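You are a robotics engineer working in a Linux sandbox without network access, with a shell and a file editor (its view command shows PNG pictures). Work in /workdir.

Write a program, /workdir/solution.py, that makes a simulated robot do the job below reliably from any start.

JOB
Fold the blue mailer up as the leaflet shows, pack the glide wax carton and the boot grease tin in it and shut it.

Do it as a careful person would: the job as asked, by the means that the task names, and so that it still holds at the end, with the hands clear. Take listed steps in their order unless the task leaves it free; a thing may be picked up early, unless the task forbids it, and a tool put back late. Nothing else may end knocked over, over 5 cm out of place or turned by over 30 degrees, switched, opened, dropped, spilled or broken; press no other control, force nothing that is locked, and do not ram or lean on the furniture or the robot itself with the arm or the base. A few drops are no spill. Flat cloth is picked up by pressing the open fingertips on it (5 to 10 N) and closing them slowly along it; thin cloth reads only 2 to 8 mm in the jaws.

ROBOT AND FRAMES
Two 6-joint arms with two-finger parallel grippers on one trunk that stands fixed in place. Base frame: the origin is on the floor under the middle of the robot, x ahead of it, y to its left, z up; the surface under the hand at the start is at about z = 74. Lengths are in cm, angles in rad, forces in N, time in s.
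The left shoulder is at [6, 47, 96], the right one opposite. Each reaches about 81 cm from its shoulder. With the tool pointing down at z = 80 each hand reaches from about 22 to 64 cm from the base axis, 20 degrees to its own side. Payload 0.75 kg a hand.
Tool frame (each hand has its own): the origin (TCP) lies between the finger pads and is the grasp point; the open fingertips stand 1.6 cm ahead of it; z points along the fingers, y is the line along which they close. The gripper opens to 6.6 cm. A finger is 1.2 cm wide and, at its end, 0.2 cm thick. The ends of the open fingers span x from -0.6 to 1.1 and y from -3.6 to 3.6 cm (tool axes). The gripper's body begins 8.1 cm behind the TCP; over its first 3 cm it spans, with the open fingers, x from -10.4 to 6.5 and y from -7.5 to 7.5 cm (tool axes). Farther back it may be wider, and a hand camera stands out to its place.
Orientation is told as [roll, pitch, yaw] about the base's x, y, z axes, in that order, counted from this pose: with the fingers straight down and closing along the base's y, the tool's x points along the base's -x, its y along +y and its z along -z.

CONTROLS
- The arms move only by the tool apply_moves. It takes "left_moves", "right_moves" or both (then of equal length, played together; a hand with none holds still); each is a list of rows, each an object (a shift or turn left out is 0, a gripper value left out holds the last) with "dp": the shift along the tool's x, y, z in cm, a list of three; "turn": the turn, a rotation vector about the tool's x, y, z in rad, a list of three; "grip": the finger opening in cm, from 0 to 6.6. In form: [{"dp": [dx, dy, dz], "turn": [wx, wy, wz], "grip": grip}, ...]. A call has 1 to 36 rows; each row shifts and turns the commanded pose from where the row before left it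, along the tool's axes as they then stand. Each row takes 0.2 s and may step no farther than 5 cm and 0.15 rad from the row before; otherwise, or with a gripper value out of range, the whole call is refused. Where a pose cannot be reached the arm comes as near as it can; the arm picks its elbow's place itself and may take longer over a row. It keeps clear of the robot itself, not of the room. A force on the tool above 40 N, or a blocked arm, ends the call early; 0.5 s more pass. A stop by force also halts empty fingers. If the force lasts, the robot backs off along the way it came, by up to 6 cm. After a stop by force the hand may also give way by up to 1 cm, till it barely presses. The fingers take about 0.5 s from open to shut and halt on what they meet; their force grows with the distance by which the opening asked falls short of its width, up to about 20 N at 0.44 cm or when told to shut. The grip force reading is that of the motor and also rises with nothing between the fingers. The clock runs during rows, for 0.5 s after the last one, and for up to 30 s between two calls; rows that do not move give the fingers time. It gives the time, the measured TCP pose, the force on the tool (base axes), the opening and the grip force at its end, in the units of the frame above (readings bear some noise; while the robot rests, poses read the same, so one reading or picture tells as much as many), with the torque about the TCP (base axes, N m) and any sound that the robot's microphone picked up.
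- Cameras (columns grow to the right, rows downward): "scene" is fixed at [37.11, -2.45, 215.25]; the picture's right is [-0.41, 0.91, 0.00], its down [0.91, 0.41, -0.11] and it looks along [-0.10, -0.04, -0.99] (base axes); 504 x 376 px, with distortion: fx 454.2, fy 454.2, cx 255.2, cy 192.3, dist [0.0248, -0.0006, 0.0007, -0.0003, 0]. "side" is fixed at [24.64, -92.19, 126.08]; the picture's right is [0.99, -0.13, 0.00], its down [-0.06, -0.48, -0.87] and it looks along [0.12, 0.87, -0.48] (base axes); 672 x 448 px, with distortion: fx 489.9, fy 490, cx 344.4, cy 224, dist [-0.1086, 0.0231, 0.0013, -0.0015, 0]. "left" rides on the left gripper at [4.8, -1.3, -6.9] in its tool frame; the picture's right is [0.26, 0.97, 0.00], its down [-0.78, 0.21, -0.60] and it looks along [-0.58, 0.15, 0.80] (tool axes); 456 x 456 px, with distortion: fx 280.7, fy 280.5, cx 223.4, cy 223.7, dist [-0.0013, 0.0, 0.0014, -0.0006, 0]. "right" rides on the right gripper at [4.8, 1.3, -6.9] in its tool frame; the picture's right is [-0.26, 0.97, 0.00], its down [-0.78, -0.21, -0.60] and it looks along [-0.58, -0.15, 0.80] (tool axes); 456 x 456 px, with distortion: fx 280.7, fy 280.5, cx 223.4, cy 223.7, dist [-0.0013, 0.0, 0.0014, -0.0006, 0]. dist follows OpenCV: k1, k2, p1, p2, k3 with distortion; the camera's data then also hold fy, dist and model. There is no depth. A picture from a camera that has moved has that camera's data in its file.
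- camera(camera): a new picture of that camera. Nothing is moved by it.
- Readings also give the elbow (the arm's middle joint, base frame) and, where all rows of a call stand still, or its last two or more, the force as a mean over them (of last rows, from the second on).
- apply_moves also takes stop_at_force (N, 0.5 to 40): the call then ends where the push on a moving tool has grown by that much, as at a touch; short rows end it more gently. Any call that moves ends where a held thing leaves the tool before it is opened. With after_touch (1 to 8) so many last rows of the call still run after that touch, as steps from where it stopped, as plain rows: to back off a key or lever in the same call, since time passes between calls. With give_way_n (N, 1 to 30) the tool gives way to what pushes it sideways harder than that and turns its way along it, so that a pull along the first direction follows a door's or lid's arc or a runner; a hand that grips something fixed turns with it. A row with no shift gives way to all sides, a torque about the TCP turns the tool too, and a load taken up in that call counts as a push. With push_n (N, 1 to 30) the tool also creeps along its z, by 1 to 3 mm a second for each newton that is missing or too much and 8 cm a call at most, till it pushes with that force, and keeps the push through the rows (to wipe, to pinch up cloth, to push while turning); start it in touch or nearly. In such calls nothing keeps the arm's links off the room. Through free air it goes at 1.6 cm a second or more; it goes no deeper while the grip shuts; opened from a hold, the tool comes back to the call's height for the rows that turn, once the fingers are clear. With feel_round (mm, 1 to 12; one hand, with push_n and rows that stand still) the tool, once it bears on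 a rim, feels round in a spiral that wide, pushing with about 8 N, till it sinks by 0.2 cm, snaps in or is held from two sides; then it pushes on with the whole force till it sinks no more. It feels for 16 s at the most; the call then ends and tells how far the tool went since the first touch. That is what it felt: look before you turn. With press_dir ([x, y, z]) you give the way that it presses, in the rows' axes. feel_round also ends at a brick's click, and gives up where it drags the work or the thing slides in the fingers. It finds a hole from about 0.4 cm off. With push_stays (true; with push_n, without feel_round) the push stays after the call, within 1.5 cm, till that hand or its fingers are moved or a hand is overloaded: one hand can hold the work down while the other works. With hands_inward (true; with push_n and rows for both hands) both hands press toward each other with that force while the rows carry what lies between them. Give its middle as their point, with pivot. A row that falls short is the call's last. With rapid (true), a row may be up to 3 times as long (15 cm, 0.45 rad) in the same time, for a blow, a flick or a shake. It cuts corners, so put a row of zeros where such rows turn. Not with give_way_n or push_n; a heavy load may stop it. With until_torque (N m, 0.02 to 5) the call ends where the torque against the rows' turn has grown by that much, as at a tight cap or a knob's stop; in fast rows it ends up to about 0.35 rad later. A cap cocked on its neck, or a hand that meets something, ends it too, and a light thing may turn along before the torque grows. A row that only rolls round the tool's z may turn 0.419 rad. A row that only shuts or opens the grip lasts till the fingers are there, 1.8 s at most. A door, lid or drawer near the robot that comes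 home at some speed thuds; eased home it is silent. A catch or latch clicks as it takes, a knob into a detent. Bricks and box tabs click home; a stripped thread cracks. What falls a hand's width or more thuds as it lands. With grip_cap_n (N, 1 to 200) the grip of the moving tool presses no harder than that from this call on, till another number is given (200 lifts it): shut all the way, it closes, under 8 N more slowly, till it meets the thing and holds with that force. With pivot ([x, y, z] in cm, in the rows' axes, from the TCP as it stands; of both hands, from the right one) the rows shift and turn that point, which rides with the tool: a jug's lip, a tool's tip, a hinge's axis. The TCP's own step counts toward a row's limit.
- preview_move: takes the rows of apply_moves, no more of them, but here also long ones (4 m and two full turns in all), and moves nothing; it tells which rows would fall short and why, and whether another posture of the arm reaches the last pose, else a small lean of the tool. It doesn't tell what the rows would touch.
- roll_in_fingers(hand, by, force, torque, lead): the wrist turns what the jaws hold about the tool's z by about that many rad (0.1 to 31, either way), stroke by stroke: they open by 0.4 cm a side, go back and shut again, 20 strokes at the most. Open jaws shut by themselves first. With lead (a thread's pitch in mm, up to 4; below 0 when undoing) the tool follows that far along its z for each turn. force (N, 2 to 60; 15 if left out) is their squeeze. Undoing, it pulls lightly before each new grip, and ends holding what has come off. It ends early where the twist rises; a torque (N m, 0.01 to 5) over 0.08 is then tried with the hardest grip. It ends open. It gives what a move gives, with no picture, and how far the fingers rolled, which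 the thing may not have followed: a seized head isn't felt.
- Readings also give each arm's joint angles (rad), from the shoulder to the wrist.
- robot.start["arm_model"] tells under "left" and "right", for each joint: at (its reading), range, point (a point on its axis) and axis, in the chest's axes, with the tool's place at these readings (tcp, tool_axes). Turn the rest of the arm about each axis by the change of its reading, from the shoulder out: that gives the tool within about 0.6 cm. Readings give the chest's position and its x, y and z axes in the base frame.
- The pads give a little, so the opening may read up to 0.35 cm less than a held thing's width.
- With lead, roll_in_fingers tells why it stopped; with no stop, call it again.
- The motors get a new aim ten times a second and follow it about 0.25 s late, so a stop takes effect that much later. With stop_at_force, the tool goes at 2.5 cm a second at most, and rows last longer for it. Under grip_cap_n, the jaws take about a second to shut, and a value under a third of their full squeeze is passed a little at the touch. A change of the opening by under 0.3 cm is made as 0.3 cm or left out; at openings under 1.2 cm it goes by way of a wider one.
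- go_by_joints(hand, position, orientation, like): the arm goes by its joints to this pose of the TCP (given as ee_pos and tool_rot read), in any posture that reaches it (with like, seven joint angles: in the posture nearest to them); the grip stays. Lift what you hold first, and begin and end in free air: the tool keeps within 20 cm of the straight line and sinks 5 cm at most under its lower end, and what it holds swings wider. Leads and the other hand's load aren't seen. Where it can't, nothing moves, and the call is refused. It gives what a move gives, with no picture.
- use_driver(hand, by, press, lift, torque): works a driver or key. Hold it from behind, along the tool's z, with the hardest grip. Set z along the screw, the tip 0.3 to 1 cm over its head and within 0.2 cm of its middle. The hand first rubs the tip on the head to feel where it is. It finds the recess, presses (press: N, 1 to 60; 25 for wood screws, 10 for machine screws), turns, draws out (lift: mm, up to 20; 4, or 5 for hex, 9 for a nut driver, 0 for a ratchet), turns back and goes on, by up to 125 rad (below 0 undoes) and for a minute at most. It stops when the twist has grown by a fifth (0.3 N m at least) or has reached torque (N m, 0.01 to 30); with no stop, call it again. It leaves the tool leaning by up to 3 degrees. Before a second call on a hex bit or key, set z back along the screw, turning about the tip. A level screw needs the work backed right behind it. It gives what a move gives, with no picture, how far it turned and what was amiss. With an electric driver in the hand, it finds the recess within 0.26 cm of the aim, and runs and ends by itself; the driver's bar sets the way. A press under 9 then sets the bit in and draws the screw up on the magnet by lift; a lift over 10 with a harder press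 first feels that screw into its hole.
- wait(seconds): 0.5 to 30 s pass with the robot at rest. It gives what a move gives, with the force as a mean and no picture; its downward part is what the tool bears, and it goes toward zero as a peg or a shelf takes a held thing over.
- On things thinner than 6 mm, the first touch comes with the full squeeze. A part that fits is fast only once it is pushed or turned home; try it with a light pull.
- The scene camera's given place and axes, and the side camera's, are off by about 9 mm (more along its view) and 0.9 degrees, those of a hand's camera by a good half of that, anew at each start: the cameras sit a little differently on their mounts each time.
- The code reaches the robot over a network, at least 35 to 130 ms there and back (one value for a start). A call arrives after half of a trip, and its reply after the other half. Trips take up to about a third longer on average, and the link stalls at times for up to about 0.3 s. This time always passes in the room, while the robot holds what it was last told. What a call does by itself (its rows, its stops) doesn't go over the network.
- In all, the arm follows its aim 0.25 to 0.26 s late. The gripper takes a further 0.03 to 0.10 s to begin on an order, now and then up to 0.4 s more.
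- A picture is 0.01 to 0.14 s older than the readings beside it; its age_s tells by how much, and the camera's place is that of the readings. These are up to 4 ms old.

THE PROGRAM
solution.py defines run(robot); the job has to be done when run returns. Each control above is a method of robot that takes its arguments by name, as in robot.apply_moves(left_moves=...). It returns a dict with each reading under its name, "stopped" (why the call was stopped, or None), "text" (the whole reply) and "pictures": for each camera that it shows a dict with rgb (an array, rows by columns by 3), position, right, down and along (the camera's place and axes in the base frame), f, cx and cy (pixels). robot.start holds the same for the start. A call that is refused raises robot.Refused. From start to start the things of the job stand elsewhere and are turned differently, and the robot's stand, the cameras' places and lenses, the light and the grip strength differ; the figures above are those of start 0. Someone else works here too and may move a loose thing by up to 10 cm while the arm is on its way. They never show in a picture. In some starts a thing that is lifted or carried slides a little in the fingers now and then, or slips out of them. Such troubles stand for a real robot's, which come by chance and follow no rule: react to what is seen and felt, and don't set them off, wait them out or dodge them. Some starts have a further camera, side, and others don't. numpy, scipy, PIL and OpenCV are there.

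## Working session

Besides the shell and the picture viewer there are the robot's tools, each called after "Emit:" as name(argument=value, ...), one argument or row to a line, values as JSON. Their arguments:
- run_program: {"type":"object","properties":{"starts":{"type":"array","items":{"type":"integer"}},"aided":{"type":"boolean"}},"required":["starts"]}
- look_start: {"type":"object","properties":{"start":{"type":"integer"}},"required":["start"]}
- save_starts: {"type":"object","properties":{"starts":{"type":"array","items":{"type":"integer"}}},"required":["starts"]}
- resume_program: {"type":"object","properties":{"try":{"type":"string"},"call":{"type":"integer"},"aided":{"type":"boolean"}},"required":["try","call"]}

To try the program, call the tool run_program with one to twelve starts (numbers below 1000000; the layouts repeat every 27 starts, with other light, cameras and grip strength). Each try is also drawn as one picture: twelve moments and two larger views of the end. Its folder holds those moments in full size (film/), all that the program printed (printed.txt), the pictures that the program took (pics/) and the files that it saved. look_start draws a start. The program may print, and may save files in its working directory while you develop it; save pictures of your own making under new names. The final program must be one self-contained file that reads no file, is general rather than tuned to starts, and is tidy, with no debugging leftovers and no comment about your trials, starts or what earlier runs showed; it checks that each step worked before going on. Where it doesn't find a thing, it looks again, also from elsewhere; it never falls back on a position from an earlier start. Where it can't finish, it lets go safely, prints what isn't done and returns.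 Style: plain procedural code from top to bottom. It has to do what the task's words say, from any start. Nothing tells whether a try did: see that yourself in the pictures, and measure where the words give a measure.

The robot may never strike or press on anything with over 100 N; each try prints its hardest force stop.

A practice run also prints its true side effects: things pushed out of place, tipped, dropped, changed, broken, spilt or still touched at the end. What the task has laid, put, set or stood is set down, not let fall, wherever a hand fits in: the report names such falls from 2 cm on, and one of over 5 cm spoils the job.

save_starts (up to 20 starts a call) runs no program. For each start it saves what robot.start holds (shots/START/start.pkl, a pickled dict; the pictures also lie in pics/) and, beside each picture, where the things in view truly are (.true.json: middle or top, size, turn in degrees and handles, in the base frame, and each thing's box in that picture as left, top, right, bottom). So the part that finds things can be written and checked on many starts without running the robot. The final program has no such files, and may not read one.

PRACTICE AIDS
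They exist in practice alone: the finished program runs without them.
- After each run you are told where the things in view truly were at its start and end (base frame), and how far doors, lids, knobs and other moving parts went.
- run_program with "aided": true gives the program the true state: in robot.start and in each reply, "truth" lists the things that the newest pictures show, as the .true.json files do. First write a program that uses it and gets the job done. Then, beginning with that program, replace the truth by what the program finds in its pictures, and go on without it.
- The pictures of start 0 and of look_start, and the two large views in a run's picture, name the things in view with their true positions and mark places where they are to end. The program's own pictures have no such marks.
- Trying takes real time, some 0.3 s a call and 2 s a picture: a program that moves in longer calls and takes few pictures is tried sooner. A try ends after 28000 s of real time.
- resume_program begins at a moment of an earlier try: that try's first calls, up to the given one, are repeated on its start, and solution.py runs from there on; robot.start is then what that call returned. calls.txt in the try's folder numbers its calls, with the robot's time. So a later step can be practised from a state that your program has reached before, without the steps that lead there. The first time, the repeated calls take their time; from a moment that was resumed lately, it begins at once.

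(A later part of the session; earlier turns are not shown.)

```bash
cd /workdir && cat src/b_cal.py src/d_see.py; cat dev/dev.py dev/aided.py dev/exp_resume.py dev/exp_full.py
```

```text
# ---------------------------------------------------------------- cameras

def ramp(x, zero, one):
    return np.clip((x - zero) / (one - zero), 0, 1)


def colours(rgb):
    """A picture's brightness and hues, balanced by the table's wood, and where it shows blue card and wood."""
    rgb = rgb.astype(np.float32)
    r, g, b = np.log(cv2.GaussianBlur(rgb, (0, 0), 0.6) + 6).transpose(2, 0, 1)
    bright, blue, green = (r + g + b) / 3, b - r, g - (r + b) / 2
    table = (bright > 4.4) & (np.abs(blue + 0.42) < 0.27) & (np.abs(green - 0.06) < 0.1)
    if table.sum() > 500:
        blue, green = blue - np.median(blue[table]) - 0.44, green - np.median(green[table]) + 0.06
    return dict(rgb=rgb, bright=bright, blue=blue, green=green, card=ramp(blue, 0.22, 0.42),
                wood=ramp(blue, -0.14, -0.28) * ramp(bright, 3.5, 3.9))


def view_of(pic, place, axes):
    """A camera: its picture, lens, place and axes (right, down, along as columns)."""
    return dict(colours(pic['rgb']), f=np.array([pic['f'], pic.get('fy', pic['f'])]),
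                centre=np.array([pic['cx'], pic['cy']]), dist=np.array(pic.get('dist', np.zeros(5)), float),
                at=np.array(place, float), axes=np.array(axes, float))


def hand_camera(h, q, cal=None):
    k = ARM[h]['cal'] if cal is None else cal
    p, R = true_chain(h, q, k)[:2]
    return p + R @ (ARM[h]['cam_at'] + k[12:15]), R @ turn(k[15:18]) @ ARM[h]['cam_axes']


def look(name):
    pic = S['robot'].camera(camera=name)['pictures'][name]
    if name in HANDS:
        view = view_of(pic, *hand_camera(name, joints(name)))
    else:
        view = view_of(pic, pic['position'], np.array([pic['right'], pic['down'], pic['along']]).T)
        view = shifted(view, S.get(name, np.zeros(6)))
    view.update(name=name, q={h: joints(h) for h in HANDS}, grip={h: S['now'][h + '_opening'] for h in HANDS})
    return view


def shifted(view, x):
    return dict(view, at=view['at'] + x[:3], axes=turn(x[3:6]) @ view['axes'])


def project(view, points):
    c = (np.asarray(points, float) - view['at']) @ view['axes']
    z = np.maximum(c[..., 2], 1e-3)
    x, y = np.clip(c[..., 0] / z, -1.6, 1.6), np.clip(c[..., 1] / z, -1.6, 1.6)
    k1, k2, p1, p2, _ = view['dist']
    r2 = x * x + y * y
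    d = 1 + k1 * r2 + k2 * r2 * r2
    return np.stack([x * d + 2 * p1 * x * y + p2 * (r2 + 2 * x * x),
                     y * d + p1 * (r2 + 2 * y * y) + 2 * p2 * x * y], -1) * view['f'] + view['centre']


def sample(image, uv, outside=np.nan):
    return map_coordinates(image, [uv[..., 1], uv[..., 0]], order=1, cval=outside)


def normals(view, points, along, outward):
    """Pixels of edge points and the unit vectors that point out of the edge there."""
    uv = project(view, points)
    t = project(view, points + 0.02 * along) - uv
    n = np.stack([t[:, 1], -t[:, 0]], 1) / (np.linalg.norm(t, axis=1)[:, None] + 1e-9)
    return uv, n * np.sign(((project(view, points + 0.02 * outward) - uv) * n).sum(1))[:, None]


def robust_step(residual, x, spread, scale, weight=0.25):
    """One Gauss-Newton step with a prior of zero; gives the new x and the data's information matrix."""
    r = residual(x)
    J = np.stack([(residual(x + e) - r) / 1e-4 for e in np.eye(len(x)) * 1e-4], 1)
    w = weight / (scale ** 2 + r ** 2)
    info = J.T @ (J * w[:, None])
    return x - np.linalg.solve(info + np.diag(spread ** -2.0), J.T @ (w * r) + x / spread ** 2), info


HALF = [(-11.95, 1.0), (-11.95, 9.0), (-11.65, 9.0), (-11.65, 11.9), (-10.3, 14.2), (-6.4, 14.2), (-5.7, 14.2), (-5.7, 15.63), (-5.4, 15.63), (-5.15, 22.45), (5.15, 22.45), (5.4, 15.63), (5.7, 15.63), (5.7, 14.2), (6.4, 14.2), (10.3, 14.2), (11.65, 11.9), (11.65, 9.0), (11.94, 9.0), (12.1, 8.2), (12.6, 9.8), (13.8, 11.2), (15.3, 12.4), (17.0, 13.55), (20.4, 13.55), (22.2, 8.2), (22.9, 8.2), (22.9, 7.7), (26.5, 7.7), (27.9, 7.1), (28.5, 5.7)]


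def flat_outline():
    corners = np.array(HALF + [(u, -v) for u, v in HALF[::-1]])
    points, along = [], []
    for a, b in zip(corners[:-1], corners[1:]):
        length = np.linalg.norm(b - a)
        for s in np.arange(0.3, length - 0.25, 0.35) if length > 0.9 else []:
            points.append([*(a + (b - a) * s / length), 0.3])
            along.append([*((b - a) / length), 0])
    return np.array(points), np.array(along)


def fit_flat(view, place, widths=(20, 20, 12, 8, 5, 3, 3), tilt=0.08):
    """How the camera must be shifted and turned to see the flat blank at place; with its information."""
    points, along = flat_outline()
    Rz = turn([0, 0, place[2]])
    points, along = points @ Rz.T + [place[0], place[1], TABLE], along @ Rz.T
    blue = np.exp(view['bright']) * 2 * np.sinh(view['blue'] / 2)
    x = np.zeros(6)
    for width in widths:
        uv, n = normals(shifted(view, x), points, along, np.cross(EZ, along))
        steps = np.arange(-width - 4, width + 4.1, 0.5)
        line = uv[:, None] + n[:, None] * steps[None, :, None]
        B, G = sample(view['blue'], line), sample(blue, line)
        fall = np.where((B[:, :-16] > 0.35) & (np.minimum(B[:, 16:], B[:, 12:-4]) < -0.12), G[:, 7:-9] - G[:, 9:-7], -1)
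        fall = np.nan_to_num(fall, nan=-1)
        k, good = fall.argmax(1), fall.max(1) > 5
        if good.sum() < 30:
            return x, np.zeros((6, 6)), 9.0, 0
        near = np.take_along_axis(G, k[:, None] + np.arange(1, 15), 1)[good]
        found = steps[k[good] + 1] + 0.5 * (np.clip(near / near[:, :1], 0, 1).sum(1) - 0.5)
        target = uv[good] + n[good] * found[:, None]

        def residual(x):
            return ((project(shifted(view, x), points[good]) - target) * n[good]).sum(1)
        for _ in range(3):
            x, info = robust_step(residual, x, np.r_[[1.0] * 3, [tilt] * 3], max(0.5, width / 6))
    return x, info, np.median(np.abs(residual(x))), int((np.abs(residual(x)) < 1).sum())


def finger_edges():
    """Points, directions and outward directions of the open fingers' edges, in tool axes."""
    out = []
    for s in (1, -1):
        for d in np.linspace(0.2, 3.2, 12):
            out.append([[-0.19 - 0.196 * d, s * 3.3, 1.64 - d], [-0.196, 0, -1], [-1, 0, 0]])
            out.append([[0.85 + 0.222 * d, s * (3.26 + 0.37 * d), 1.64 - d], [0.222, s * 0.37, -1], [1, s * 0.3, 0]])
        for x in np.linspace(-0.03, 0.69, 8):
            out.append([[x, s * 3.3, 1.64], [1, 0, 0], [0, 0, 1]])
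    return np.array(out, float).transpose(1, 0, 2)


def fit_mount(h, views):
    """The hand camera's shift and turn on its mount, from where it sees its own open fingers."""
    light = np.percentile([v['rgb'].sum(-1) for v in views], 70, axis=0).astype(np.float32)
    view = dict(views[0], at=ARM[h]['cam_at'], axes=ARM[h]['cam_axes'])
    points, along, outward = finger_edges()
    across = np.arange(-1.4, 1.41, 0.07)
    grid = np.array(np.meshgrid(across, across, np.arange(-2.7, 2.71, 0.18))).reshape(3, -1).T @ view['axes'].T
    soft = cv2.GaussianBlur(np.clip(light / np.median(light), 0.5, 0.75), (0, 0), 2)
    inner = sample(soft, project(view, (points - 0.12 * outward)[::2] - grid[:, None]), 0.6)
    outer = sample(soft, project(view, (points + 0.12 * outward)[::2] - grid[:, None]), 0.6)
    x = np.r_[grid[(outer - inner).mean(1).argmax()], 0, 0, 0]
    for width in (8, 5, 3, 2):
        uv, n = normals(shifted(view, x), points, along, outward)
        steps = np.arange(-width - 1, width + 1.1, 0.25)
        G = sample(light, uv[:, None] + n[:, None] * steps[None, :, None], 0)
        target = uv + n * steps[cv2.GaussianBlur(G[:, 8:] - G[:, :-8], (9, 1), 1.5).argmax(1) + 4][:, None]
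        for _ in range(3):
            x, info = robust_step(lambda x: ((project(shifted(view, x), points) - target) * n).sum(1),
                                  x, CAL_SPREAD[12:18], max(0.4, width / 5))
    return x, info


def whitener(info, floor):
    """A matrix that scales a 6-vector's error to unit size, given its information and a least spread."""
    cov = np.linalg.inv(info + np.diag([0.1] * 3 + [10.0] * 3)) + np.diag(np.square(floor))
    return np.linalg.cholesky(np.linalg.inv(cov)).T


def calibrate(sights, mounts, place):
    """Fit both arms and the blank's place to the camera poses seen against the blank; gives the place and the hands of the sights that agree."""
    n = len(CAL_SPREAD)
    spread = np.r_[CAL_SPREAD, CAL_SPREAD, 2, 2, 0.1]

    def residual(x):
        out = []
        for h, q, at, axes, scale in sights:
            p, R = hand_camera(h, q, x[HANDS.index(h) * n:][:n])
            Rz = turn([0, 0, place[2] + x[-1]])
            origin = np.array([place[0] + x[-3], place[1] + x[-2], TABLE])
            out.append(scale @ np.r_[Rz.T @ (p - origin) - at, turn_of(Rz.T @ R @ axes.T)])
        for h, (mount, scale) in mounts.items():
            out.append(scale @ (x[HANDS.index(h) * n:][12:18] - mount))
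        return np.concatenate(out)
    x = np.r_[ARM['left']['cal'], ARM['right']['cal'], 0, 0, 0]
    for scale in (30, 10, 4, 3):
        x, _ = robust_step(residual, x, spread, scale, scale ** 2)
    ARM['left']['cal'], ARM['right']['cal'] = x[:n], x[n:2 * n]
    errors = np.linalg.norm(residual(x).reshape(-1, 6), axis=1); log('errors', rr(errors, 0))
    return np.array(place) + x[-3:], [sight[0] for sight, error in zip(sights, errors) if error < 6]


def sight_of(h, view, place):
    """The hand camera's pose in the blank's frame, or None if the blank was not seen well."""
    place = search_place([view], search_place([view], place, FLAT, (8, 0.3), 2), FLAT, (2, 0.1), 1)
    x, info, error, count = fit_flat(view, place)
    if error > 0.6 or count < 70:
        return None
    seen, Rz = shifted(view, x), turn([0, 0, place[2]])
    B = np.kron(np.eye(2), Rz)
    return (h, view['q'][h], Rz.T @ (seen['at'] - [place[0], place[1], TABLE]), Rz.T @ seen['axes'],
            whitener(B.T @ info @ B, [0.05] * 3 + [0.002] * 3))


# ---------------------------------------------------------------- seeing the mailer

def panel_edges():
    """Points on the panels' outlines with their panel's number and direction, and each panel's half planes."""
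    number, points, along = [], [], []
    bounds = np.tile([0.0, 0, -1], (len(PANELS), 8, 1))
    for i, (name, panel) in enumerate(PANELS.items()):
        corners = np.array(panel[3], float)
        for j, (a, b) in enumerate(zip(corners, np.roll(corners, -1, 0))):
            way = unit(b - a)
            bounds[i, j] = -way[1], way[0], way[1] * a[0] - way[0] * a[1]
            n = 0 if 'top' in name else int(np.linalg.norm(b - a) / 0.5)
            for k in range(n):
                number.append(i)
                points.append([*(a + (b - a) * (k + 0.5) / n), 0])
                along.append([*way, 0])
    return np.array(number), np.array(points), np.array(along), bounds


EDGE_OF, EDGE_AT, EDGE_ALONG, BOUNDS = panel_edges()


def placed(place, angles):
    """All panels' turns and shifts in the base frame."""
    R, t = map(np.array, zip(*panel_poses(angles).values()))
    Rz = turn([0, 0, place[2]])
    return Rz @ R, t @ Rz.T + [place[0], place[1], TABLE]


def crossings(eye, points, R, t):
    """How far along the ray from the eye to each point (1 is at the point) it meets each panel; inf if not."""
    e = np.einsum('pji,pj->pi', R, eye - t)[:, None]
    d = (points - eye) @ R
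    far = (CARD / 2 - e[..., 2]) / (d[..., 2] + 1e-9)
    hit = e + far[..., None] * d
    inside = (hit[..., :2] @ BOUNDS[..., :2].transpose(0, 2, 1) + BOUNDS[:, None, :, 2]).max(-1) < 0
    return np.where(inside & (far > 0), far, np.inf)


def visible_edges(view, R, t):
    """The edge points that a camera can see: their panels, flat and true places, directions, and which lie against the room."""
    A = R[EDGE_OF]
    facing = ((view['at'] - t[EDGE_OF] - np.einsum('nij,nj->ni', A, EDGE_AT)) * A[:, :, 2]).sum(1)
    flat = EDGE_AT + np.outer(facing > 0, EZ * CARD)
    points = np.einsum('nij,nj->ni', A, flat) + t[EDGE_OF]
    along = np.einsum('nij,nj->ni', A, EDGE_ALONG)
    outward = np.cross(A[:, :, 2], along)
    distance = np.linalg.norm(points - view['at'], axis=1)
    others = np.arange(len(R))[:, None] != EDGE_OF
    middle = points + A[:, :, 2] * (CARD / 2 - flat[:, 2:])
    before = np.where(others, crossings(view['at'], points - 0.35 * outward, R, t), np.inf).min(0)
    beyond = np.where(others, crossings(view['at'], middle + 0.45 * outward, R, t), np.inf)
    level = np.abs((R[beyond.argmin(0), :, 2] * A[:, :, 2]).sum(1)) > 0.95
    gap = (beyond.min(0) - 1) * distance * np.abs(facing) / distance
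    keep = (before > 1) & (np.abs(facing) > 0.1 * distance) & ~(level & (np.abs(gap) < 0.4)) & (gap > -0.6)
    return dict(panel=EDGE_OF[keep], flat=flat[keep], points=points[keep], along=along[keep], outward=outward[keep],
                free=np.isinf(gap[keep]))


def match_edges(view, edges, width):
    """Look for each edge up to width pixels to either side: its pixel, its normal, how well it shows, and how badly."""
    uv, n = normals(view, edges['points'], edges['along'], edges['outward'])
    steps = np.arange(-width - 4, width + 4.1, 0.5)
    line = uv[:, None] + n[:, None] * steps[None, :, None]
    bright, blue, card, wood = (sample(view[key], line, 0) for key in ('bright', 'blue', 'card', 'wood'))
    within, at, ahead, clear = slice(3, -13), slice(6, -10), slice(10, -6), slice(15, -1)
    change = np.abs(bright[:, ahead] - bright[:, at]) + np.maximum(0, blue[:, at] - blue[:, ahead])
    room = np.maximum(wood, ramp(bright, 4.3, 4.6) * (1 - card) * (view['name'] in HANDS))
    past = np.where(edges['free'][:, None], room[:, clear], np.maximum(card, wood)[:, clear])
    strength = change * card[:, within] * past
    peak = np.pad((strength[:, 1:-1] >= strength[:, :-2]) & (strength[:, 1:-1] > strength[:, 2:]), ((0, 0), (1, 1)))
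    good = peak * np.minimum(1, strength / 0.25)
    k = (good * np.exp(-(steps[8:-8] / width) ** 2) + 0.05 * peak * strength).argmax(1)
    rows = np.arange(len(k))
    trio = change[rows[:, None], np.clip(k[:, None] + [-1, 0, 1], 0, change.shape[1] - 1)]
    found = steps[8 + k] + np.clip(0.25 * (trio[:, 2] - trio[:, 0]) / (np.abs(2 * trio[:, 1] - trio[:, 0] - trio[:, 2]) + 1e-3), -0.5, 0.5)
    inner, outer = len(steps) // 2 - 7, len(steps) // 2 + 7
    wrong = wood[:, inner] + card[:, outer] * edges['free'] + 0.4 * card[:, inner] * card[:, outer] * ~edges['free']
    return uv + n * found[:, None], n, good[rows, k], wrong * (1 - good[rows, k])


def agreement(views, place, angles):
    """How many edge points are seen where the model has them, and how many are missed."""
    R, t = placed(place, angles)
    return np.sum([np.sum(match_edges(view, visible_edges(view, R, t), 2)[2:], axis=1) for view in views], axis=0)


def search_place(views, place, angles, span, step):
    """The place on a grid about the given one at which the mailer's outline best parts blue card from wood."""
    R, t = placed([0, 0, 0], angles)
    xs, yaws = np.arange(-span[0], span[0] + 0.01, step), np.arange(-span[1], span[1] + 0.001, step / 18)
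    shifts = np.array([[x, y, 0] for x in xs for y in xs])
    score = -0.3 * (shifts ** 2).sum(1) / span[0] ** 2 - 0.3 * yaws[:, None] ** 2 / span[1] ** 2
    for view in views:
        Rz = turn([0, 0, place[2]])
        edges = visible_edges(dict(at=Rz.T @ (view['at'] - [place[0], place[1], 0])), R, t)
        points, outward = (edges[key][edges['free']][::3] for key in ('points', 'outward'))
        evidence = cv2.GaussianBlur(view['card'] - view['wood'], (0, 0), 3 if view['name'] in HANDS else 1)
        for i, yaw in enumerate(place[2] + yaws):
            for side in (-1, 1):
                at = (points + side * (0.3 + 0.6 * step) * outward) @ turn([0, 0, yaw]).T + [place[0], place[1], 0]
                score[i] -= side * sample(evidence, project(view, at + shifts[:, None]), 0).sum(1)
    i, j = np.unravel_index(score.argmax(), score.shape)
    return place + np.r_[shifts[j, :2], yaws[i]]


def refine(views, place, angles, spreads, widths):
    """Fit the mailer's place and the angles in spreads to the edges in the views."""
    names = list(spreads)

    def model(x):
        return place + x[:3], dict(angles, **{name: angles[name] + d for name, d in zip(names, x[3:])})
    x = np.zeros(3 + len(names))
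    for width in widths:
        matches = []
        for view in views:
            edges = visible_edges(view, *placed(*model(x)))
            target, n, good, _ = match_edges(view, edges, width if view['name'] in HANDS else max(2, width // 2))
            matches.append((view, *(a[good > 0.3] for a in (edges['panel'], edges['flat'], target, n))))

        def residual(x):
            R, t = placed(*model(x))
            return np.concatenate([((project(view, np.einsum('nij,nj->ni', R[i], flat) + t[i]) - target) * n).sum(1)
                                   for view, i, flat, target, n in matches])
        for _ in range(2):
            x, _ = robust_step(residual, x, np.r_[2, 2, 0.15, list(spreads.values())], max(0.8, width / 4), 0.15)
    return model(x)


def fit_mailer(views, place, angles, loose, span):
    """The mailer's place and angles, of which those in loose may be far from what is expected."""
    spreads = {name: 12 if name in loose else 3 if abs(angles[name]) > 5 else 0.7
               for name in list(PANELS)[1:] if name not in S['fixed']}
    tilts = dict(rock=8, heel=8, lift=1.5) if 'rock' in loose else dict(rock=0.7, heel=1.5, lift=0.2)
    angles = dict(angles, **{name: loose.get(name, 0) for name in tilts})
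    if span[0] > 4:
        place = search_place(views, place, angles, span, 2)
    place = search_place(views, place, angles, (3, 0.2), 1)
    coarse = {name: spread for name, spread in spreads.items() if spread > 1}
    place, angles = refine(views, place, angles, {**coarse, **tilts}, (24, 16, 10, 6, 4)[0 if 'rock' in loose else 1:])
    for name in loose:
        if name in PANELS:
            tried = np.arange(-3, 125, 3.0)
            score = [agreement(views, place, dict(angles, **{name: a})) @ [1, -1] - abs(a - loose[name]) / 15 for a in tried]
            angles[name] = tried[np.argmax(score)]
    return refine(views, place, angles, {**spreads, **tilts}, (6, 4, 3, 2))
# ------------------------------------------------ development only
import sys, pickle, os
sys.path.insert(0, '/workdir/dev')
from rec import Rec
def log(*a):
    with open('log.txt', 'a') as f: print(S['robot'].n, ' '.join(map(str, a)).replace(', ', ',').replace('.0,', ',').replace('.0]', ']'), file=f)
def rr(a, n=2): return np.round(a, n).tolist()
SHORT = {'front wall': 'F', 'back wall': 'B', 'lid': 'L', 'tuck flap': 'T', 'blue mailer': 'M'}
TR = {}; QUIET = set()
def truth():
    r = getattr(S['robot'], 'last', None) if 'last' in S['robot'].__dict__ else S['robot'].start
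    for t in r.get('truth') or []:
        n = t['name'].replace('blue mailer ', '')
        TR[SHORT.get(n) or ''.join(w[0] for w in n.split())] = dict(t, n=S['robot'].n)
    return TR
def angles():
    T = truth()
    if not T: return ''
    m = T['M']
    return 'M%s,%d%s ' % (m['centre'][:2], m['yaw'] + 90, ',t%d' % m['tilt'] if m['tilt'] else '') + ' '.join('%s=%d%s' % (n, round(t['now']), '' if t['n'] == S['robot'].n else '?') for n, t in sorted(T.items()) if abs(t.get('now', 0)) > 0.9 and n not in QUIET)
def true_place():
    T = truth(); m = T['M']; a = np.radians(m['yaw'] + 90)
    if 'low' in T and 'row' in T and T['low']['n'] == T['row']['n'] == m['n']:
        d = np.array(T['low']['pivot']) - T['row']['pivot']; a = 0.6 * (np.arctan2(d[1], d[0]) - np.pi / 2) + 0.4 * a
    return np.array([m['centre'][0], m['centre'][1], a])
def save(tag):
    pickle.dump(({k: v for k, v in S.items() if k not in ('robot', 'now')}, ARM), open('state_%s.pkl' % tag, 'wb')); log('SAVED', tag, 't', round(S['now']['t']))
def restore(robot, run, tag):
    import glob
    s, a = pickle.load(open(glob.glob('/workdir/runs/%s*' % run)[0] + '/state_%s.pkl' % tag, 'rb'))
    S.update(s); ARM.update(a); S.update(robot=robot, now=robot.start)
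    if 'fixed' not in S:
        S['fixed'] = set(); fix_angles(dict(front=90, back=90))
        for h in HANDS: fix_angles({h + ' outer': 90, h + ' top': 81, h + ' inner': 98, h + ' front ear': 90, h + ' back ear': 90})
def B(p):
    x, y, a = S['place']
    return turn([0, 0, -a]) @ (np.array(p) - [x, y, TABLE])
def tip(h, s=0):
    return np.array([0.3, s * S['now'][h + '_opening'] / 2, 1.64])
def snap(*names):
    names = names or ('side', 'right', 'scene')
    for n in names or ('side',):
        S['robot'].camera(camera=n)
def retruth():
    S['place'] = true_place() + S['gauge']
def sh(tag, h, s=0):
    p, R = pose(h); g, G = goal_pose(h); pt = tip(h, s)
    log(tag, rr(B(p + R @ pt)), 'e', rr(p + R @ pt - g - G @ pt, 1), 'F', rr(S['now'][h + '_ft_force'], 0), S['now'][h + '_opening'], angles(), S['now']['stopped'] or '')
NAMES = {'R': 'rock', 'F': 'front', 'B': 'back', 'L': 'lid', 'T': 'flap'}
for h_ in HANDS: NAMES.update({h_[0] + k: h_ + ' ' + n for k, n in dict(fe='front ear', be='back ear', lw='wing', ow='outer', wt='top', iw='inner').items()})
def begin(robot, run, tag):
    robot = Rec(robot); restore(robot, run, tag); snap('scene'); truth()
    return robot
FAKE = bool(os.environ.get('FAKE'))
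def assume(**k):
    if FAKE: S['angles'].update({NAMES[n]: v for n, v in k.items()})
from shape import gripper
from scipy.spatial import cKDTree
def _poly_dist(P, poly):
    a = np.array(poly, float); d = np.roll(a, -1, 0) - a
    rel = P[:, None, :2] - a; t = np.clip((rel * d).sum(-1) / (d * d).sum(-1), 0, 1)
    e = np.linalg.norm(rel - t[..., None] * d, axis=-1).min(1)
    cr = d[:, 0] * rel[..., 1] - d[:, 1] * rel[..., 0]; ins = (cr <= 1e-9).all(1) | (cr >= -1e-9).all(1)
    z = P[:, 2] - 0.15; r = (np.hypot(np.where(ins, 0, e), z) - 0.15).min()
    if ins.any() and z[ins].max() > 0 > z[ins].min(): r = min(r, -min(z[ins].max(), -z[ins].min(), e[ins].max()) - 0.15)
    return r
def _cloud(h, q, g):
    p, R = true_chain(h, q)[:2]
    p = p + EZ * max(0, 74.15 - min((p + R @ [0.3, k * g / 2, 1.64])[2] for k in (-1, 1)))
    return {k: P @ R.T + p for k, P in gripper(round(float(g), 1), h).items()}
def gaps(qs, fingers=False):
    out = {}; poses = panel_poses(S.get('angles', {})); cl = {h: _cloud(h, *qs[h]) for h in HANDS}
    for h in HANDS:
        for k, P in cl[h].items():
            if k[0] == 'f' and not fingers: continue
            Q = (P - to_world([0, 0, 0])) @ blank_axes()
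            for n, (A, t) in poses.items():
                if n != 'base' or S['angles'].get('rock'): out[h[0] + k + '/' + n] = _poly_dist((Q - t) @ A, PANELS[n][3])
            out[h[0] + k + '/table'] = Q[:, 2].min()
            out[h[0] + k + '/plate'] = np.linalg.norm(np.maximum(0, np.c_[P[:, 0] - 16.5, 4.3 - Q[:, 2], Q[:, 2] - 9.3]), axis=1).min() - 1
    lab = {h: [k for k, P in cl[h].items() for _ in P] for h in HANDS}
    d, j = cKDTree(np.vstack(list(cl['left'].values()))).query(np.vstack(list(cl['right'].values()))); i = d.argmin()
    out['h:' + lab['left'][j[i]] + '/' + lab['right'][i]] = d[i] - 0.3
    return out
_play = play
def play(paths, rest=0, **options):
    if 'angles' in S and FAKE:
        n = max(len(p) for p in paths.values()); worst = {}
        for i in sorted(set(range(0, n, 3)) | {n - 1}):
            qs = {h: paths[h][min(i, len(paths[h]) - 1)] if h in paths else (joints(h), ARM[h]['grip']) for h in HANDS}
            for k, v in gaps(qs, bool(os.environ.get("FING"))).items():
                if (k[0] == 'h' or any(k[0] == h[0] for h in paths)) and v < worst.get(k, 0.7): worst[k] = v
        if worst: log('  near', ' '.join('%s=%.1f' % kv for kv in sorted(worst.items(), key=lambda kv: kv[1])[:3]))
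        low = min(q[4] for p in paths.values() for q, g in p)
        if low < 0.25: log('  wrist', rr(low))
    ok = _play(paths, rest, **options)
    extra = [l[-90:] for l in S['now']['text'].split('\n') if 'reach' in l or 'sound' in l or 'heard' in l or 'click' in l]
    if not ok or extra: log('  STOP' if not ok else '  note', S['now']['stopped'], extra)
    return ok
def mm(tag, h):
    R = blank_axes().T @ pose(h)[1]; sh(tag + ' t%.0f' % np.degrees(np.arctan2(R[0, 2], -R[2, 2])), h)

def fresh():
    take_reply(S['robot'].wait(seconds=0.5)); return truth()
def dump(kind, **k):
    if FAKE: return
    for v in k.get('views', []): v['rgb'] = v['rgb'].astype(np.uint8)
    with open('obs.pkl', 'ab') as f:
        pickle.dump(dict(k, kind=kind, n=S['robot'].n, S={a: b for a, b in S.items() if a not in ('robot', 'now')}, ARM=ARM, truth=dict(TR), now={a: b for a, b in S['now'].items() if a != 'pictures'}), f)

def fresh():
    return truth()
INV = {v: k for k, v in NAMES.items()}
def dump(kind, **k):
    if FAKE or 'robot' not in S: return
    os.makedirs('obs', exist_ok=True)
    k['views'] = [dict({a: b for a, b in v.items() if a not in ('bright', 'blue', 'green', 'card', 'wood')}, rgb=v['rgb'].astype(np.uint8)) for v in k['views']]
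    if S['robot'].start.get('truth'): take_reply(S['robot'].wait(seconds=0.5)); truth()
    with open('obs/%04d.pkl' % S['robot'].n, 'wb') as f:
        pickle.dump(dict(k, kind=kind, n=S['robot'].n, S={a: b for a, b in S.items() if a not in ('robot', 'now')}, ARM=ARM, truth=dict(TR), now={a: b for a, b in S['now'].items() if a != 'pictures'}), f)
    if kind == 'surveyed' and TR: S['gauge'] = S['place'] - true_place(); log('gauge', rr(S['gauge'], 3))
    if kind in ('see', 'find', 'inbox'): log(kind, k['h'][0], rr(k['at'], 1), round(k['area']), TR.get('gwc' if k['h'] == 'left' else 'bgt', {}).get('centre', ''))
def observed(h, views, angles_, expected, place, found, seen, missed):
    dump('observe', views=views, h=h, expected=expected, prior=angles_)
    say = ' '.join('%s=%.0f' % (INV.get(k, k), a) for k, a in found.items() if abs(a) > 1.5)
    if TR:
        d = place - true_place() - S['gauge']
        say = 'd=%.1f,%.1f,%.1f ' % (d[0], d[1], np.degrees(d[2])) + ' '.join('!%s=%.0f/%.0f' % (k, found[NAMES[k]], t['now']) for k, t in TR.items() if k in NAMES and t['n'] >= S['robot'].n - 1 and abs(found[NAMES[k]] - t['now']) > 3.5) + ' | ' + say
    log('obs', h[0], 'M%.1f,%.1f,%.0f' % (place[0], place[1], np.degrees(place[2])), 'ag=%d/%d' % (seen, missed), say)
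if FAKE:
    def survey():
        S['place'] = true_place(); S['gauge'] = np.zeros(3); return True
    def observe(h, expected={}):
        S['angles'].update(expected); s = SIDE[h]
        lean = 10 if min(S['angles']['left top'], S['angles']['right top']) < 45 else 22
        travel(h, (np.array([S['place'][0], S['place'][1] + s * 27, TABLE + 19]), about(EX, -s * lean) @ DOWN @ about(EZ, s * 90), OPEN))
    def find_thing(h):
        t = TR['gwc' if h == 'left' else 'bgt']
        return THINGS[h].get('at') or (np.array(t['centre'][:2]), np.radians((t['yaw'] + 90) % 180 - 90) if h == 'left' else 0.4)
    def see_thing(h, at): return find_thing(h)
    _put = put_down
    def put_down(h, at, yaw, z):
        THINGS[h]['at'] = np.array(at[:2]), yaw
        return _put(h, at, yaw, z)
    holds = lies_in_box = lambda h: True
    _sg = set_grip
    def set_grip(h, g, cap=200):
        _sg(h, g, cap); S['now'][h + '_opening'] = max(g, 0.5); S['clicks'] = 2; return max(g, 0.5)
def steps(first=0, last=99):
    for step, _ in STEPS[first:last]:
        log('==', step.__name__); step(); save(step.__name__)
def begin_auto(robot):
    import glob
    best = None
    for f in sorted(glob.glob('/workdir/runs/*/log.txt'))[-40:]:
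        for l in open(f):
            w = l.split()
            if len(w) > 4 and w[1] == 'SAVED' and abs(int(w[4]) - robot.start['t']) < 4:
                a = pickle.load(open(f[:-7] + 'state_%s.pkl' % w[2], 'rb'))[1]
                d = sum(np.abs(a[h]['goal'] - np.array(robot.start[h + '_joint angles'])[JOINTS]).sum() for h in HANDS) + abs(int(w[4]) - robot.start['t']) * 0.01
                if best is None or d < best[0]: best = d, f.split('/')[-2], w[2]
    begin(robot, best[1], best[2]); log('FROM', *best); return best[2]
def run(robot):
    tag = begin_auto(robot)
    try: steps([f.__name__ for f, _ in STEPS].index(tag) + 1)
    except Trouble as e: log('TROUBLE', e); print('TROUBLE', e); snap('side', 'scene')
def run(robot):
    set_up(Rec(robot)); truth()
    try: steps(0, int(os.environ.get("LAST", 99)))
    except Trouble as e: log('TROUBLE', e); print('TROUBLE', e); snap('side', 'scene'); clear_hands()
```

```bash
cd /workdir && cat dev/batch.py | head -40; python3 dev/batch.py 058 | cut -c1-220 | head -120
```

```text
import sys,glob,re
for d in sorted(glob.glob('/workdir/runs/%s_*'%sys.argv[1])):
    L=open(d+'/log.txt').read().split('\n'); ev=[]; step=''
    cnt={}
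    for l in L:
        w=l.split()
        if len(w)<2: continue
        if w[1]=='==': step=w[2]
        if w[1]=='SAVED' and w[2]=='right': step='lock_left'
        cnt[step,w[1]]=cnt.get((step,w[1]),0)+1
        if w[1]=='STOP': ev.append('%s STOP(%s)'%(w[0],' '.join(w[2:])[:38]))
        if w[1]=='TROUBLE': ev.append(l)
        if w[1]=='obs':
            m=re.search(r'ag=(\d+)/(\d+) d=(\S+),(\S+),(\S+)',l)
            if m:
                a,b,x,y,t=map(float,m.groups()); bad=[q for q in w if q[0]=='!' and abs(eval(q.split('=')[1].replace('/','-')))>7]
                if a<200 or b>0.3*a or max(abs(x),abs(y))>0.7 or abs(t)>2.5 or bad: ev.append('%s obs %d/%d d=%.1f,%.1f,%.0f %s'%(w[0],a,b,x,y,t,' '.join(bad)))
    keys=[('clear_table','picked'),('clear_table','dragged'),('raise_walls','ease'),('raise_walls','top'),('raise_walls','wall'),('fold_ears','ear'),('fold_ears','top'),('fold_ears','wall'),('lock_sides','rolled'),('lock_sides','low'),('lock_left','rolled'),('lock_left','low'),('pack_things','picked'),('fold_lid','twisted'),('fold_lid','folded'),('shut_mailer','press')]
    caps=['%d'%sum(v for (s,k),v in cnt.items() if s==st and k.startswith('press')) for st in ('lock_sides','lock_left')]
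    last=[l for l in L if ' obs ' in l][-1]
    print(d.split('start')[1],' '.join('%s%d'%(k[:4],cnt.get((s,k),0)) for s,k in keys),'pr',*caps,'|',*re.findall(r' (L=\S+|T=\S+)',last))
    for e in ev: print('     ',e)
30 pick1 drag2 ease1 top1 wall1 ear2 top2 wall3 roll1 low1 roll1 low1 pick2 twis2 fold2 pres1 pr 2 0 | L=90 T=93
      203 obs 511/81 d=-1.2,-0.1,-0 
      272 STOP(stopped in row 1 (left hand): the forc)
32 pick1 drag2 ease1 top1 wall1 ear2 top1 wall3 roll1 low1 roll1 low1 pick2 twis2 fold2 pres1 pr 3 0 | L=89 T=93
      203 obs 494/93 d=-1.2,-0.1,-0 
      337 STOP(None ["10 (row 10: the arm can't take )
33 pick2 drag4 ease1 top1 wall1 ear3 top1 wall3 roll3 low0 roll0 low0 pick0 twis0 fold0 pres0 pr 0 0 |
      266 obs 519/120 d=-1.1,-0.2,-0 
      413 STOP(None ["12 (row 12: the arm can't take )
      415 STOP(None ["w 1 (row 1: the arm can't take )
      453 TROUBLE the right side does not lift
34 pick1 drag2 ease1 top1 wall1 ear2 top1 wall3 roll1 low1 roll1 low1 pick3 twis2 fold2 pres1 pr 3 0 | L=90 T=81
      206 obs 571/93 d=-1.2,0.2,-0 
      368 STOP(None ["e arm can: row 3 (row 3: the ar)
      369 STOP(None ["arm can: row 1 (row 1: the arm )
      375 STOP(stopped in row 2 (right hand): the for)
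36 pick2 drag2 ease2 top1 wall1 ear2 top3 wall0 roll0 low0 roll0 low0 pick0 twis0 fold0 pres0 pr 0 0 |
      252 obs 473/86 d=-1.0,-0.0,-0 
      359 TROUBLE the left back ear does not stay folded
37 pick1 drag4 ease1 top1 wall1 ear2 top1 wall3 roll1 low1 roll1 low1 pick2 twis2 fold2 pres1 pr 2 0 | L=89 T=85
      235 obs 543/90 d=-1.2,0.1,0 
      299 STOP(stopped in row 1 (left hand): the forc)
38 pick1 drag4 ease1 top1 wall1 ear2 top1 wall3 roll1 low1 roll1 low1 pick3 twis2 fold2 pres1 pr 6 0 | L=88 T=87
      230 obs 510/89 d=-1.2,0.1,0 
      363 STOP(None ["10 (row 10: the arm can't take )
39 pick1 drag4 ease1 top1 wall1 ear2 top1 wall3 roll1 low1 roll3 low1 pick3 twis2 fold2 pres1 pr 3 0 | L=89 T=93
      224 obs 520/90 d=-1.3,0.0,-1 
      397 STOP(None ["e arm can: row 3 (row 3: the ar)
      411 STOP(None ["e arm can: row 2 (row 2: the ar)
      417 obs 662/35 d=-0.1,0.2,0 !lbe=88/58
      432 obs 670/31 d=-0.1,0.1,-0 !lbe=87/59
      447 obs 641/34 d=-0.1,0.1,-0 !lbe=87/59
40 pick1 drag2 ease1 top1 wall1 ear2 top1 wall3 roll1 low1 roll1 low1 pick2 twis2 fold2 pres1 pr 10 0 | L=90 T=83
      205 obs 541/101 d=-1.2,-0.1,-0 
      270 STOP(stopped in row 1 (left hand): the forc)
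      423 STOP(None ["10 (row 10: the arm can't take )
      592 obs 539/22 d=0.0,0.1,-0 !T=64/55
43 pick2 drag6 ease1 top1 wall2 ear2 top2 wall3 roll1 low1 roll1 low1 pick2 twis2 fold2 pres1 pr 2 0 | L=90 T=97
      323 obs 545/102 d=-1.2,0.2,0 
      478 STOP(None ["10 (row 10: the arm can't take )
45 pick2 drag4 ease2 top1 wall1 ear2 top2 wall3 roll1 low1 roll1 low1 pick2 twis2 fold2 pres1 pr 4 0 | L=89 T=91
      284 obs 515/94 d=-1.1,-0.1,0 
      355 STOP(stopped in row 1 (left hand): the forc)
51 pick2 drag4 ease1 top1 wall1 ear2 top2 wall3 roll1 low1 roll1 low1 pick2 twis2 fold2 pres1 pr 3 2 | L=87 T=87
      270 obs 486/72 d=-1.1,-0.2,-0 
      629 obs 359/17 d=0.1,-0.0,0 !T=69/55
      648 obs 350/31 d=-0.0,-0.1,0 !T=69/55
      663 obs 305/14 d=0.1,-0.1,-0 !T=68/55
      680 obs 328/13 d=0.1,-0.0,-1 !T=67/55
      700 obs 382/11 d=0.1,-0.0,-0 !T=65/55
```

```bash
cd /workdir && cat dev/lg.sh; grep -n "" runs/058_start33/log.txt | tail -48 | cut -c1-250
```

```text
# lg.sh run_start from-regex to-regex keep-regex
grep -v near runs/$1/log.txt | sed -n "/$2/,/$3/p" | grep -E "${4:-.}" | sed -E 's/ [a-zA-Z]+=-?[0-2]\??( |$)/ /g; s/ [a-zA-Z]+=-?[0-2]\??( |$)/ /g; s/ [a-zA-Z]+=[0-9-]+\?//g; s/the force on the tool passed its limit//; s/\(the readings.*//' | cut -c1-${W:-150}
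46:246 wall t52 [5.49,-9.06,3.62] e [-0.2,-0.1,-0] F [0,2,3] 0.18 M[28.6,-4.1],11 B=63 rbe=89 
47:248 down t20 [7.31,-9.18,3] e [-0.2,-0.2,-0] F [-6,-10,4] 0.18 M[28.6,-4.1],11 B=31 rbe=90 
48:255 obs l M28.7,-3.7,11 ag=459/101 d=-0,0.1,-0.5  | B=28 rbe=91
49:262 rocked t-14 [9.53,-8.95,5.47] e [0.3,0.1,0.5] F [-12,-11,1] 0.18 M[29.6,0.2],0,t38 B=28 L=2 rbe=83 
50:266 obs l M28.6,0.2,1 ag=519/120 d=-1.1,-0.2,-0.1 !rbe=90/84 | B=29 rbe=90 R=37 heel=-6 lift=4
51:272 pinched t35 [-6.6,6.57,12.17] e [0.2,-0.1,0.1] F [0,7,3] 0.28 M[29.3,0.2],1,t34 B=25 F=16 L=3 rbe=82 
52:277 down t0 [-5.69,5.35,4.24] e [0.1,-0.6,0.6] F [-4,9,10] 0.19 M[28.8,-0.6],-2 B=28 F=88 lbe=1 lfe=-1 llw=1 rbe=83 
53:278 over t-47 [-2.61,5.34,2.94] e [0.4,-0.7,0.7] F [-8,8,10] 0.18 M[29,-0.4],0 B=28 F=136 lbe=1 lfe=-2 llw=1 rbe=83 rfe=-1 
54:280 back t3 [-5.81,5.42,4.2] e [0.1,-0.3,0.2] F [4,-8,1] 0.18 M[29,-0.4],0 B=28 F=87 lbe=1 lfe=-1 llw=1 rbe=83 rfe=-1 
55:282 slid t3 [-6.3,4.99,4.24] e [-0.2,-1,0.8] F [1,-6,16] 0.18 M[32.9,-0.7],-6 B=26 F=88 lbe=1 lfe=-1 llw=1 rbe=83 rfe=-1 
56:286 obs r M33,-0.5,-6 ag=576/86 d=-0.2,-0,-0.2  | F=88 B=25 rbe=84
57:286 SAVED raise_walls t 485
58:286 == fold_ears
59:290 ear [-2.27,-6.24,3.41] e [0.4,-0.4,-0] F [-4,-8,4] 0.0 M[33.1,-0.6],-5 B=26 F=87 lbe=1 lfe=-1 llw=1? rbe=83 rfe=141 
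60:298 obs r M33.1,-0.4,-5 ag=565/89 d=-0.2,-0,-0.5  | F=87 B=26 rfe=86 rbe=83
61:312 obs l M33.2,-0.4,-6 ag=474/68 d=-0,0,-0.7  | F=85 B=26 rfe=85 rbe=84
62:318 ear [-2.43,6.24,3.43] e [0.5,0.3,-0.1] F [-6,10,4] 0.0 M[33.2,-0.7],-7 B=26 F=86 lbe=1 lfe=142 llw=1? rbe=83 rfe=85 
63:326 obs l M33.3,-0.5,-6 ag=538/71 d=-0.1,-0,-0.4 !lfe=80/85 | F=86 B=26 lfe=80 rfe=84 rbe=85
64:330 ear [-2.9,5.62,3.75] e [0.5,0.1,0.3] F [3,-2,3] 0.0 M[33.2,-0.7],-7 B=26 F=86 lbe=1 lfe=150 llw=1? rbe=83 rfe=85 
65:338 obs l M33.3,-0.4,-6 ag=554/70 d=-0,0,-0.3 !lfe=86/90 | F=86 B=26 lfe=86 rfe=84 rbe=85
66:346 under [8.34,12.73,0.23] e [-0.4,0.1,-0.2] F [-7,6,6] 2.98 M[33.1,-0.8],-7 B=26 F=86 lbe=5 lfe=90 llw=1 rbe=83 rfe=85 
67:347 top [6.95,5.84,2.47] e [-0.3,0.6,-0.8] F [-9,9,4] 2.97 M[33.2,-0.8],-7 B=25 F=86 lbe=160 lfe=90 llw=1 rbe=83 rfe=85 
68:355 obs l M33.3,-0.4,-7 ag=587/54 d=-0.1,0.1,-0.5 !lfe=86/90 | F=86 B=24 lfe=86 lbe=81 rfe=83 rbe=86
69:355 SAVED lbe t 656
70:363 wall t33 [2.98,9.21,4.03] e [-0,-0.1,0.6] F [3,-6,2] 0.18 M[33.1,-0.7],-6 B=74 F=87 lbe=89 lfe=90 llw=1 rbe=83 rfe=85 
71:373 obs l M33.3,-0.5,-6 ag=589/37 d=0,-0,-0.4 !rbe=87/83 !lfe=85/90 | F=86 B=34 lfe=85 lbe=86 rfe=83 rbe=87
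72:378 wall t33 [2.65,9.09,3.34] e [0.3,-0.3,0.4] F [-2,1,9] 0.19 M[33.1,-0.7],-6 B=85 F=86 lbe=91 lfe=90 llw=1 rbe=83 rfe=85 
73:388 obs l M33.3,-0.5,-6 ag=593/37 d=0,0,-0.6 !rbe=87/83 !lfe=85/90 | F=86 B=42 lfe=85 lbe=88 rfe=83 rbe=87
74:397 wall t31 [2.36,9.02,3.47] e [0.3,-0.4,0.8] F [1,-2,5] 0.19 M[33.1,-0.8],-6 B=89 F=86 lbe=90 lfe=90 llw=1 rbe=83 rfe=85 
75:401 SAVED fold_ears t 743
76:401 == lock_sides
77:405 obs r M33.2,-0.5,-7 ag=521/69 d=-0.1,0.1,-0.2  | F=82 B=89 lfe=87 lbe=89 rfe=84 rbe=83
78:406 rolled [2.58,9.31,3.72] e [0.1,-0.2,0.3] F [4,-9,0] 0.18 M[33.2,-0.8],-7,t7 B=88 F=82 lbe=90 lfe=90 llw=1 low=7 rbe=83 rfe=85? 
79:409 under [-3.13,-19.79,1.1] e [0.3,0.1,0.3] F [-2,-3,6] 5.46 M[33.2,-0.8],-7,t8 B=88 F=82 lbe=90 lfe=90 llw=1 low=7 rbe=83? rfe=85 
80:412 pinched [-3.3,-18.2,5.94] e [0.2,-0,0] F [2,3,4] 0.18 M[33.2,-0.8],-7,t1 B=89 F=82 lbe=92 lfe=90 llw=1 low=2 rbe=83? rfe=85 riw=3 row=26 rwt=4 
81:413   STOP None ["12 (row 12: the arm can't take that pose from this posture; short by 0.4 cm and 0.035 rad)"]
82:413 up [-3.4,-15.15,8.92] e [0,0,-0] F [-3,-3,-1] 0.18 M[33.2,-0.7],-7,t1 B=90 F=82? lbe=92 lfe=90 llw=1 rbe=83? rfe=85 riw=3 row=51 rwt=4 
83:415   STOP None ["w 1 (row 1: the arm can't take that pose from this posture; short by 0.5 cm and 0.035 rad)"]
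84:423 obs r M33.3,-0.2,-8 ag=586/91 d=-0,0.2,-0.4 !rbe=84/88 | F=82 B=89 lfe=89 lbe=90 rfe=84 rbe=84 row=25
85:424 rolled [2.38,9.43,3.48] e [0.2,-0,0] F [6,-9,0] 0.18 M[33.1,-0.5],-8,t9 B=89 F=82 lbe=90 lfe=90 llw=1 low=9 rbe=88 rfe=85? row=51? 
86:427 under [-3.05,-19.04,1.46] e [0.5,0.8,0.6] F [-4,-4,5] 5.46 M[33,-0.5],-8,t9 B=89 F=82 lbe=90 lfe=90 llw=1 low=9 rbe=88? rfe=85 row=30 
87:430 pinched [-3.1,-17.48,6.54] e [0.5,0.7,0.6] F [2,2,5] 0.0 M[33.3,-0.8],-7 B=92 F=82 lbe=91 lfe=90 llw=1 rbe=88? rfe=85 riw=3 row=41 rwt=4 
88:438 obs r M33.4,-0.4,-7 ag=546/115 d=-0.1,0.3,-0.4 !rbe=84/88 | F=81 B=92 lfe=90 lbe=92 rfe=84 rbe=84 row=28
89:439 rolled [2.25,9.4,3.23] e [-0,-0.2,-0.2] F [4,-8,0] 0.18 M[33.2,-0.6],-8,t11 B=92 F=82 lbe=90 lfe=90 llw=1 low=11 rbe=88 rfe=85? riw=1 row=41? rwt=1 
90:442 under [-2.95,-18.94,1.77] e [0.6,0.9,1] F [-4,-4,4] 5.47 M[33.2,-0.6],-7,t11 B=92 F=82 lbe=90 lfe=90 llw=1 low=11 rbe=88? rfe=85 riw=1 row=27 rwt=1 
91:445 pinched [-3.11,-17.29,6.66] e [0.5,0.9,0.7] F [2,2,5] 0.0 M[33.5,-0.9],-6 B=92 F=82 lbe=90 lfe=90 llw=1 rbe=88? rfe=85 riw=3 row=42 rwt=4 
92:453 obs r M33.6,-0.6,-6 ag=526/111 d=-0.1,0.1,-0.6 !rbe=85/88 | F=82 B=92 lfe=91 lbe=92 rfe=84 rbe=85 row=28
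93:453 TROUBLE the right side does not lift
```

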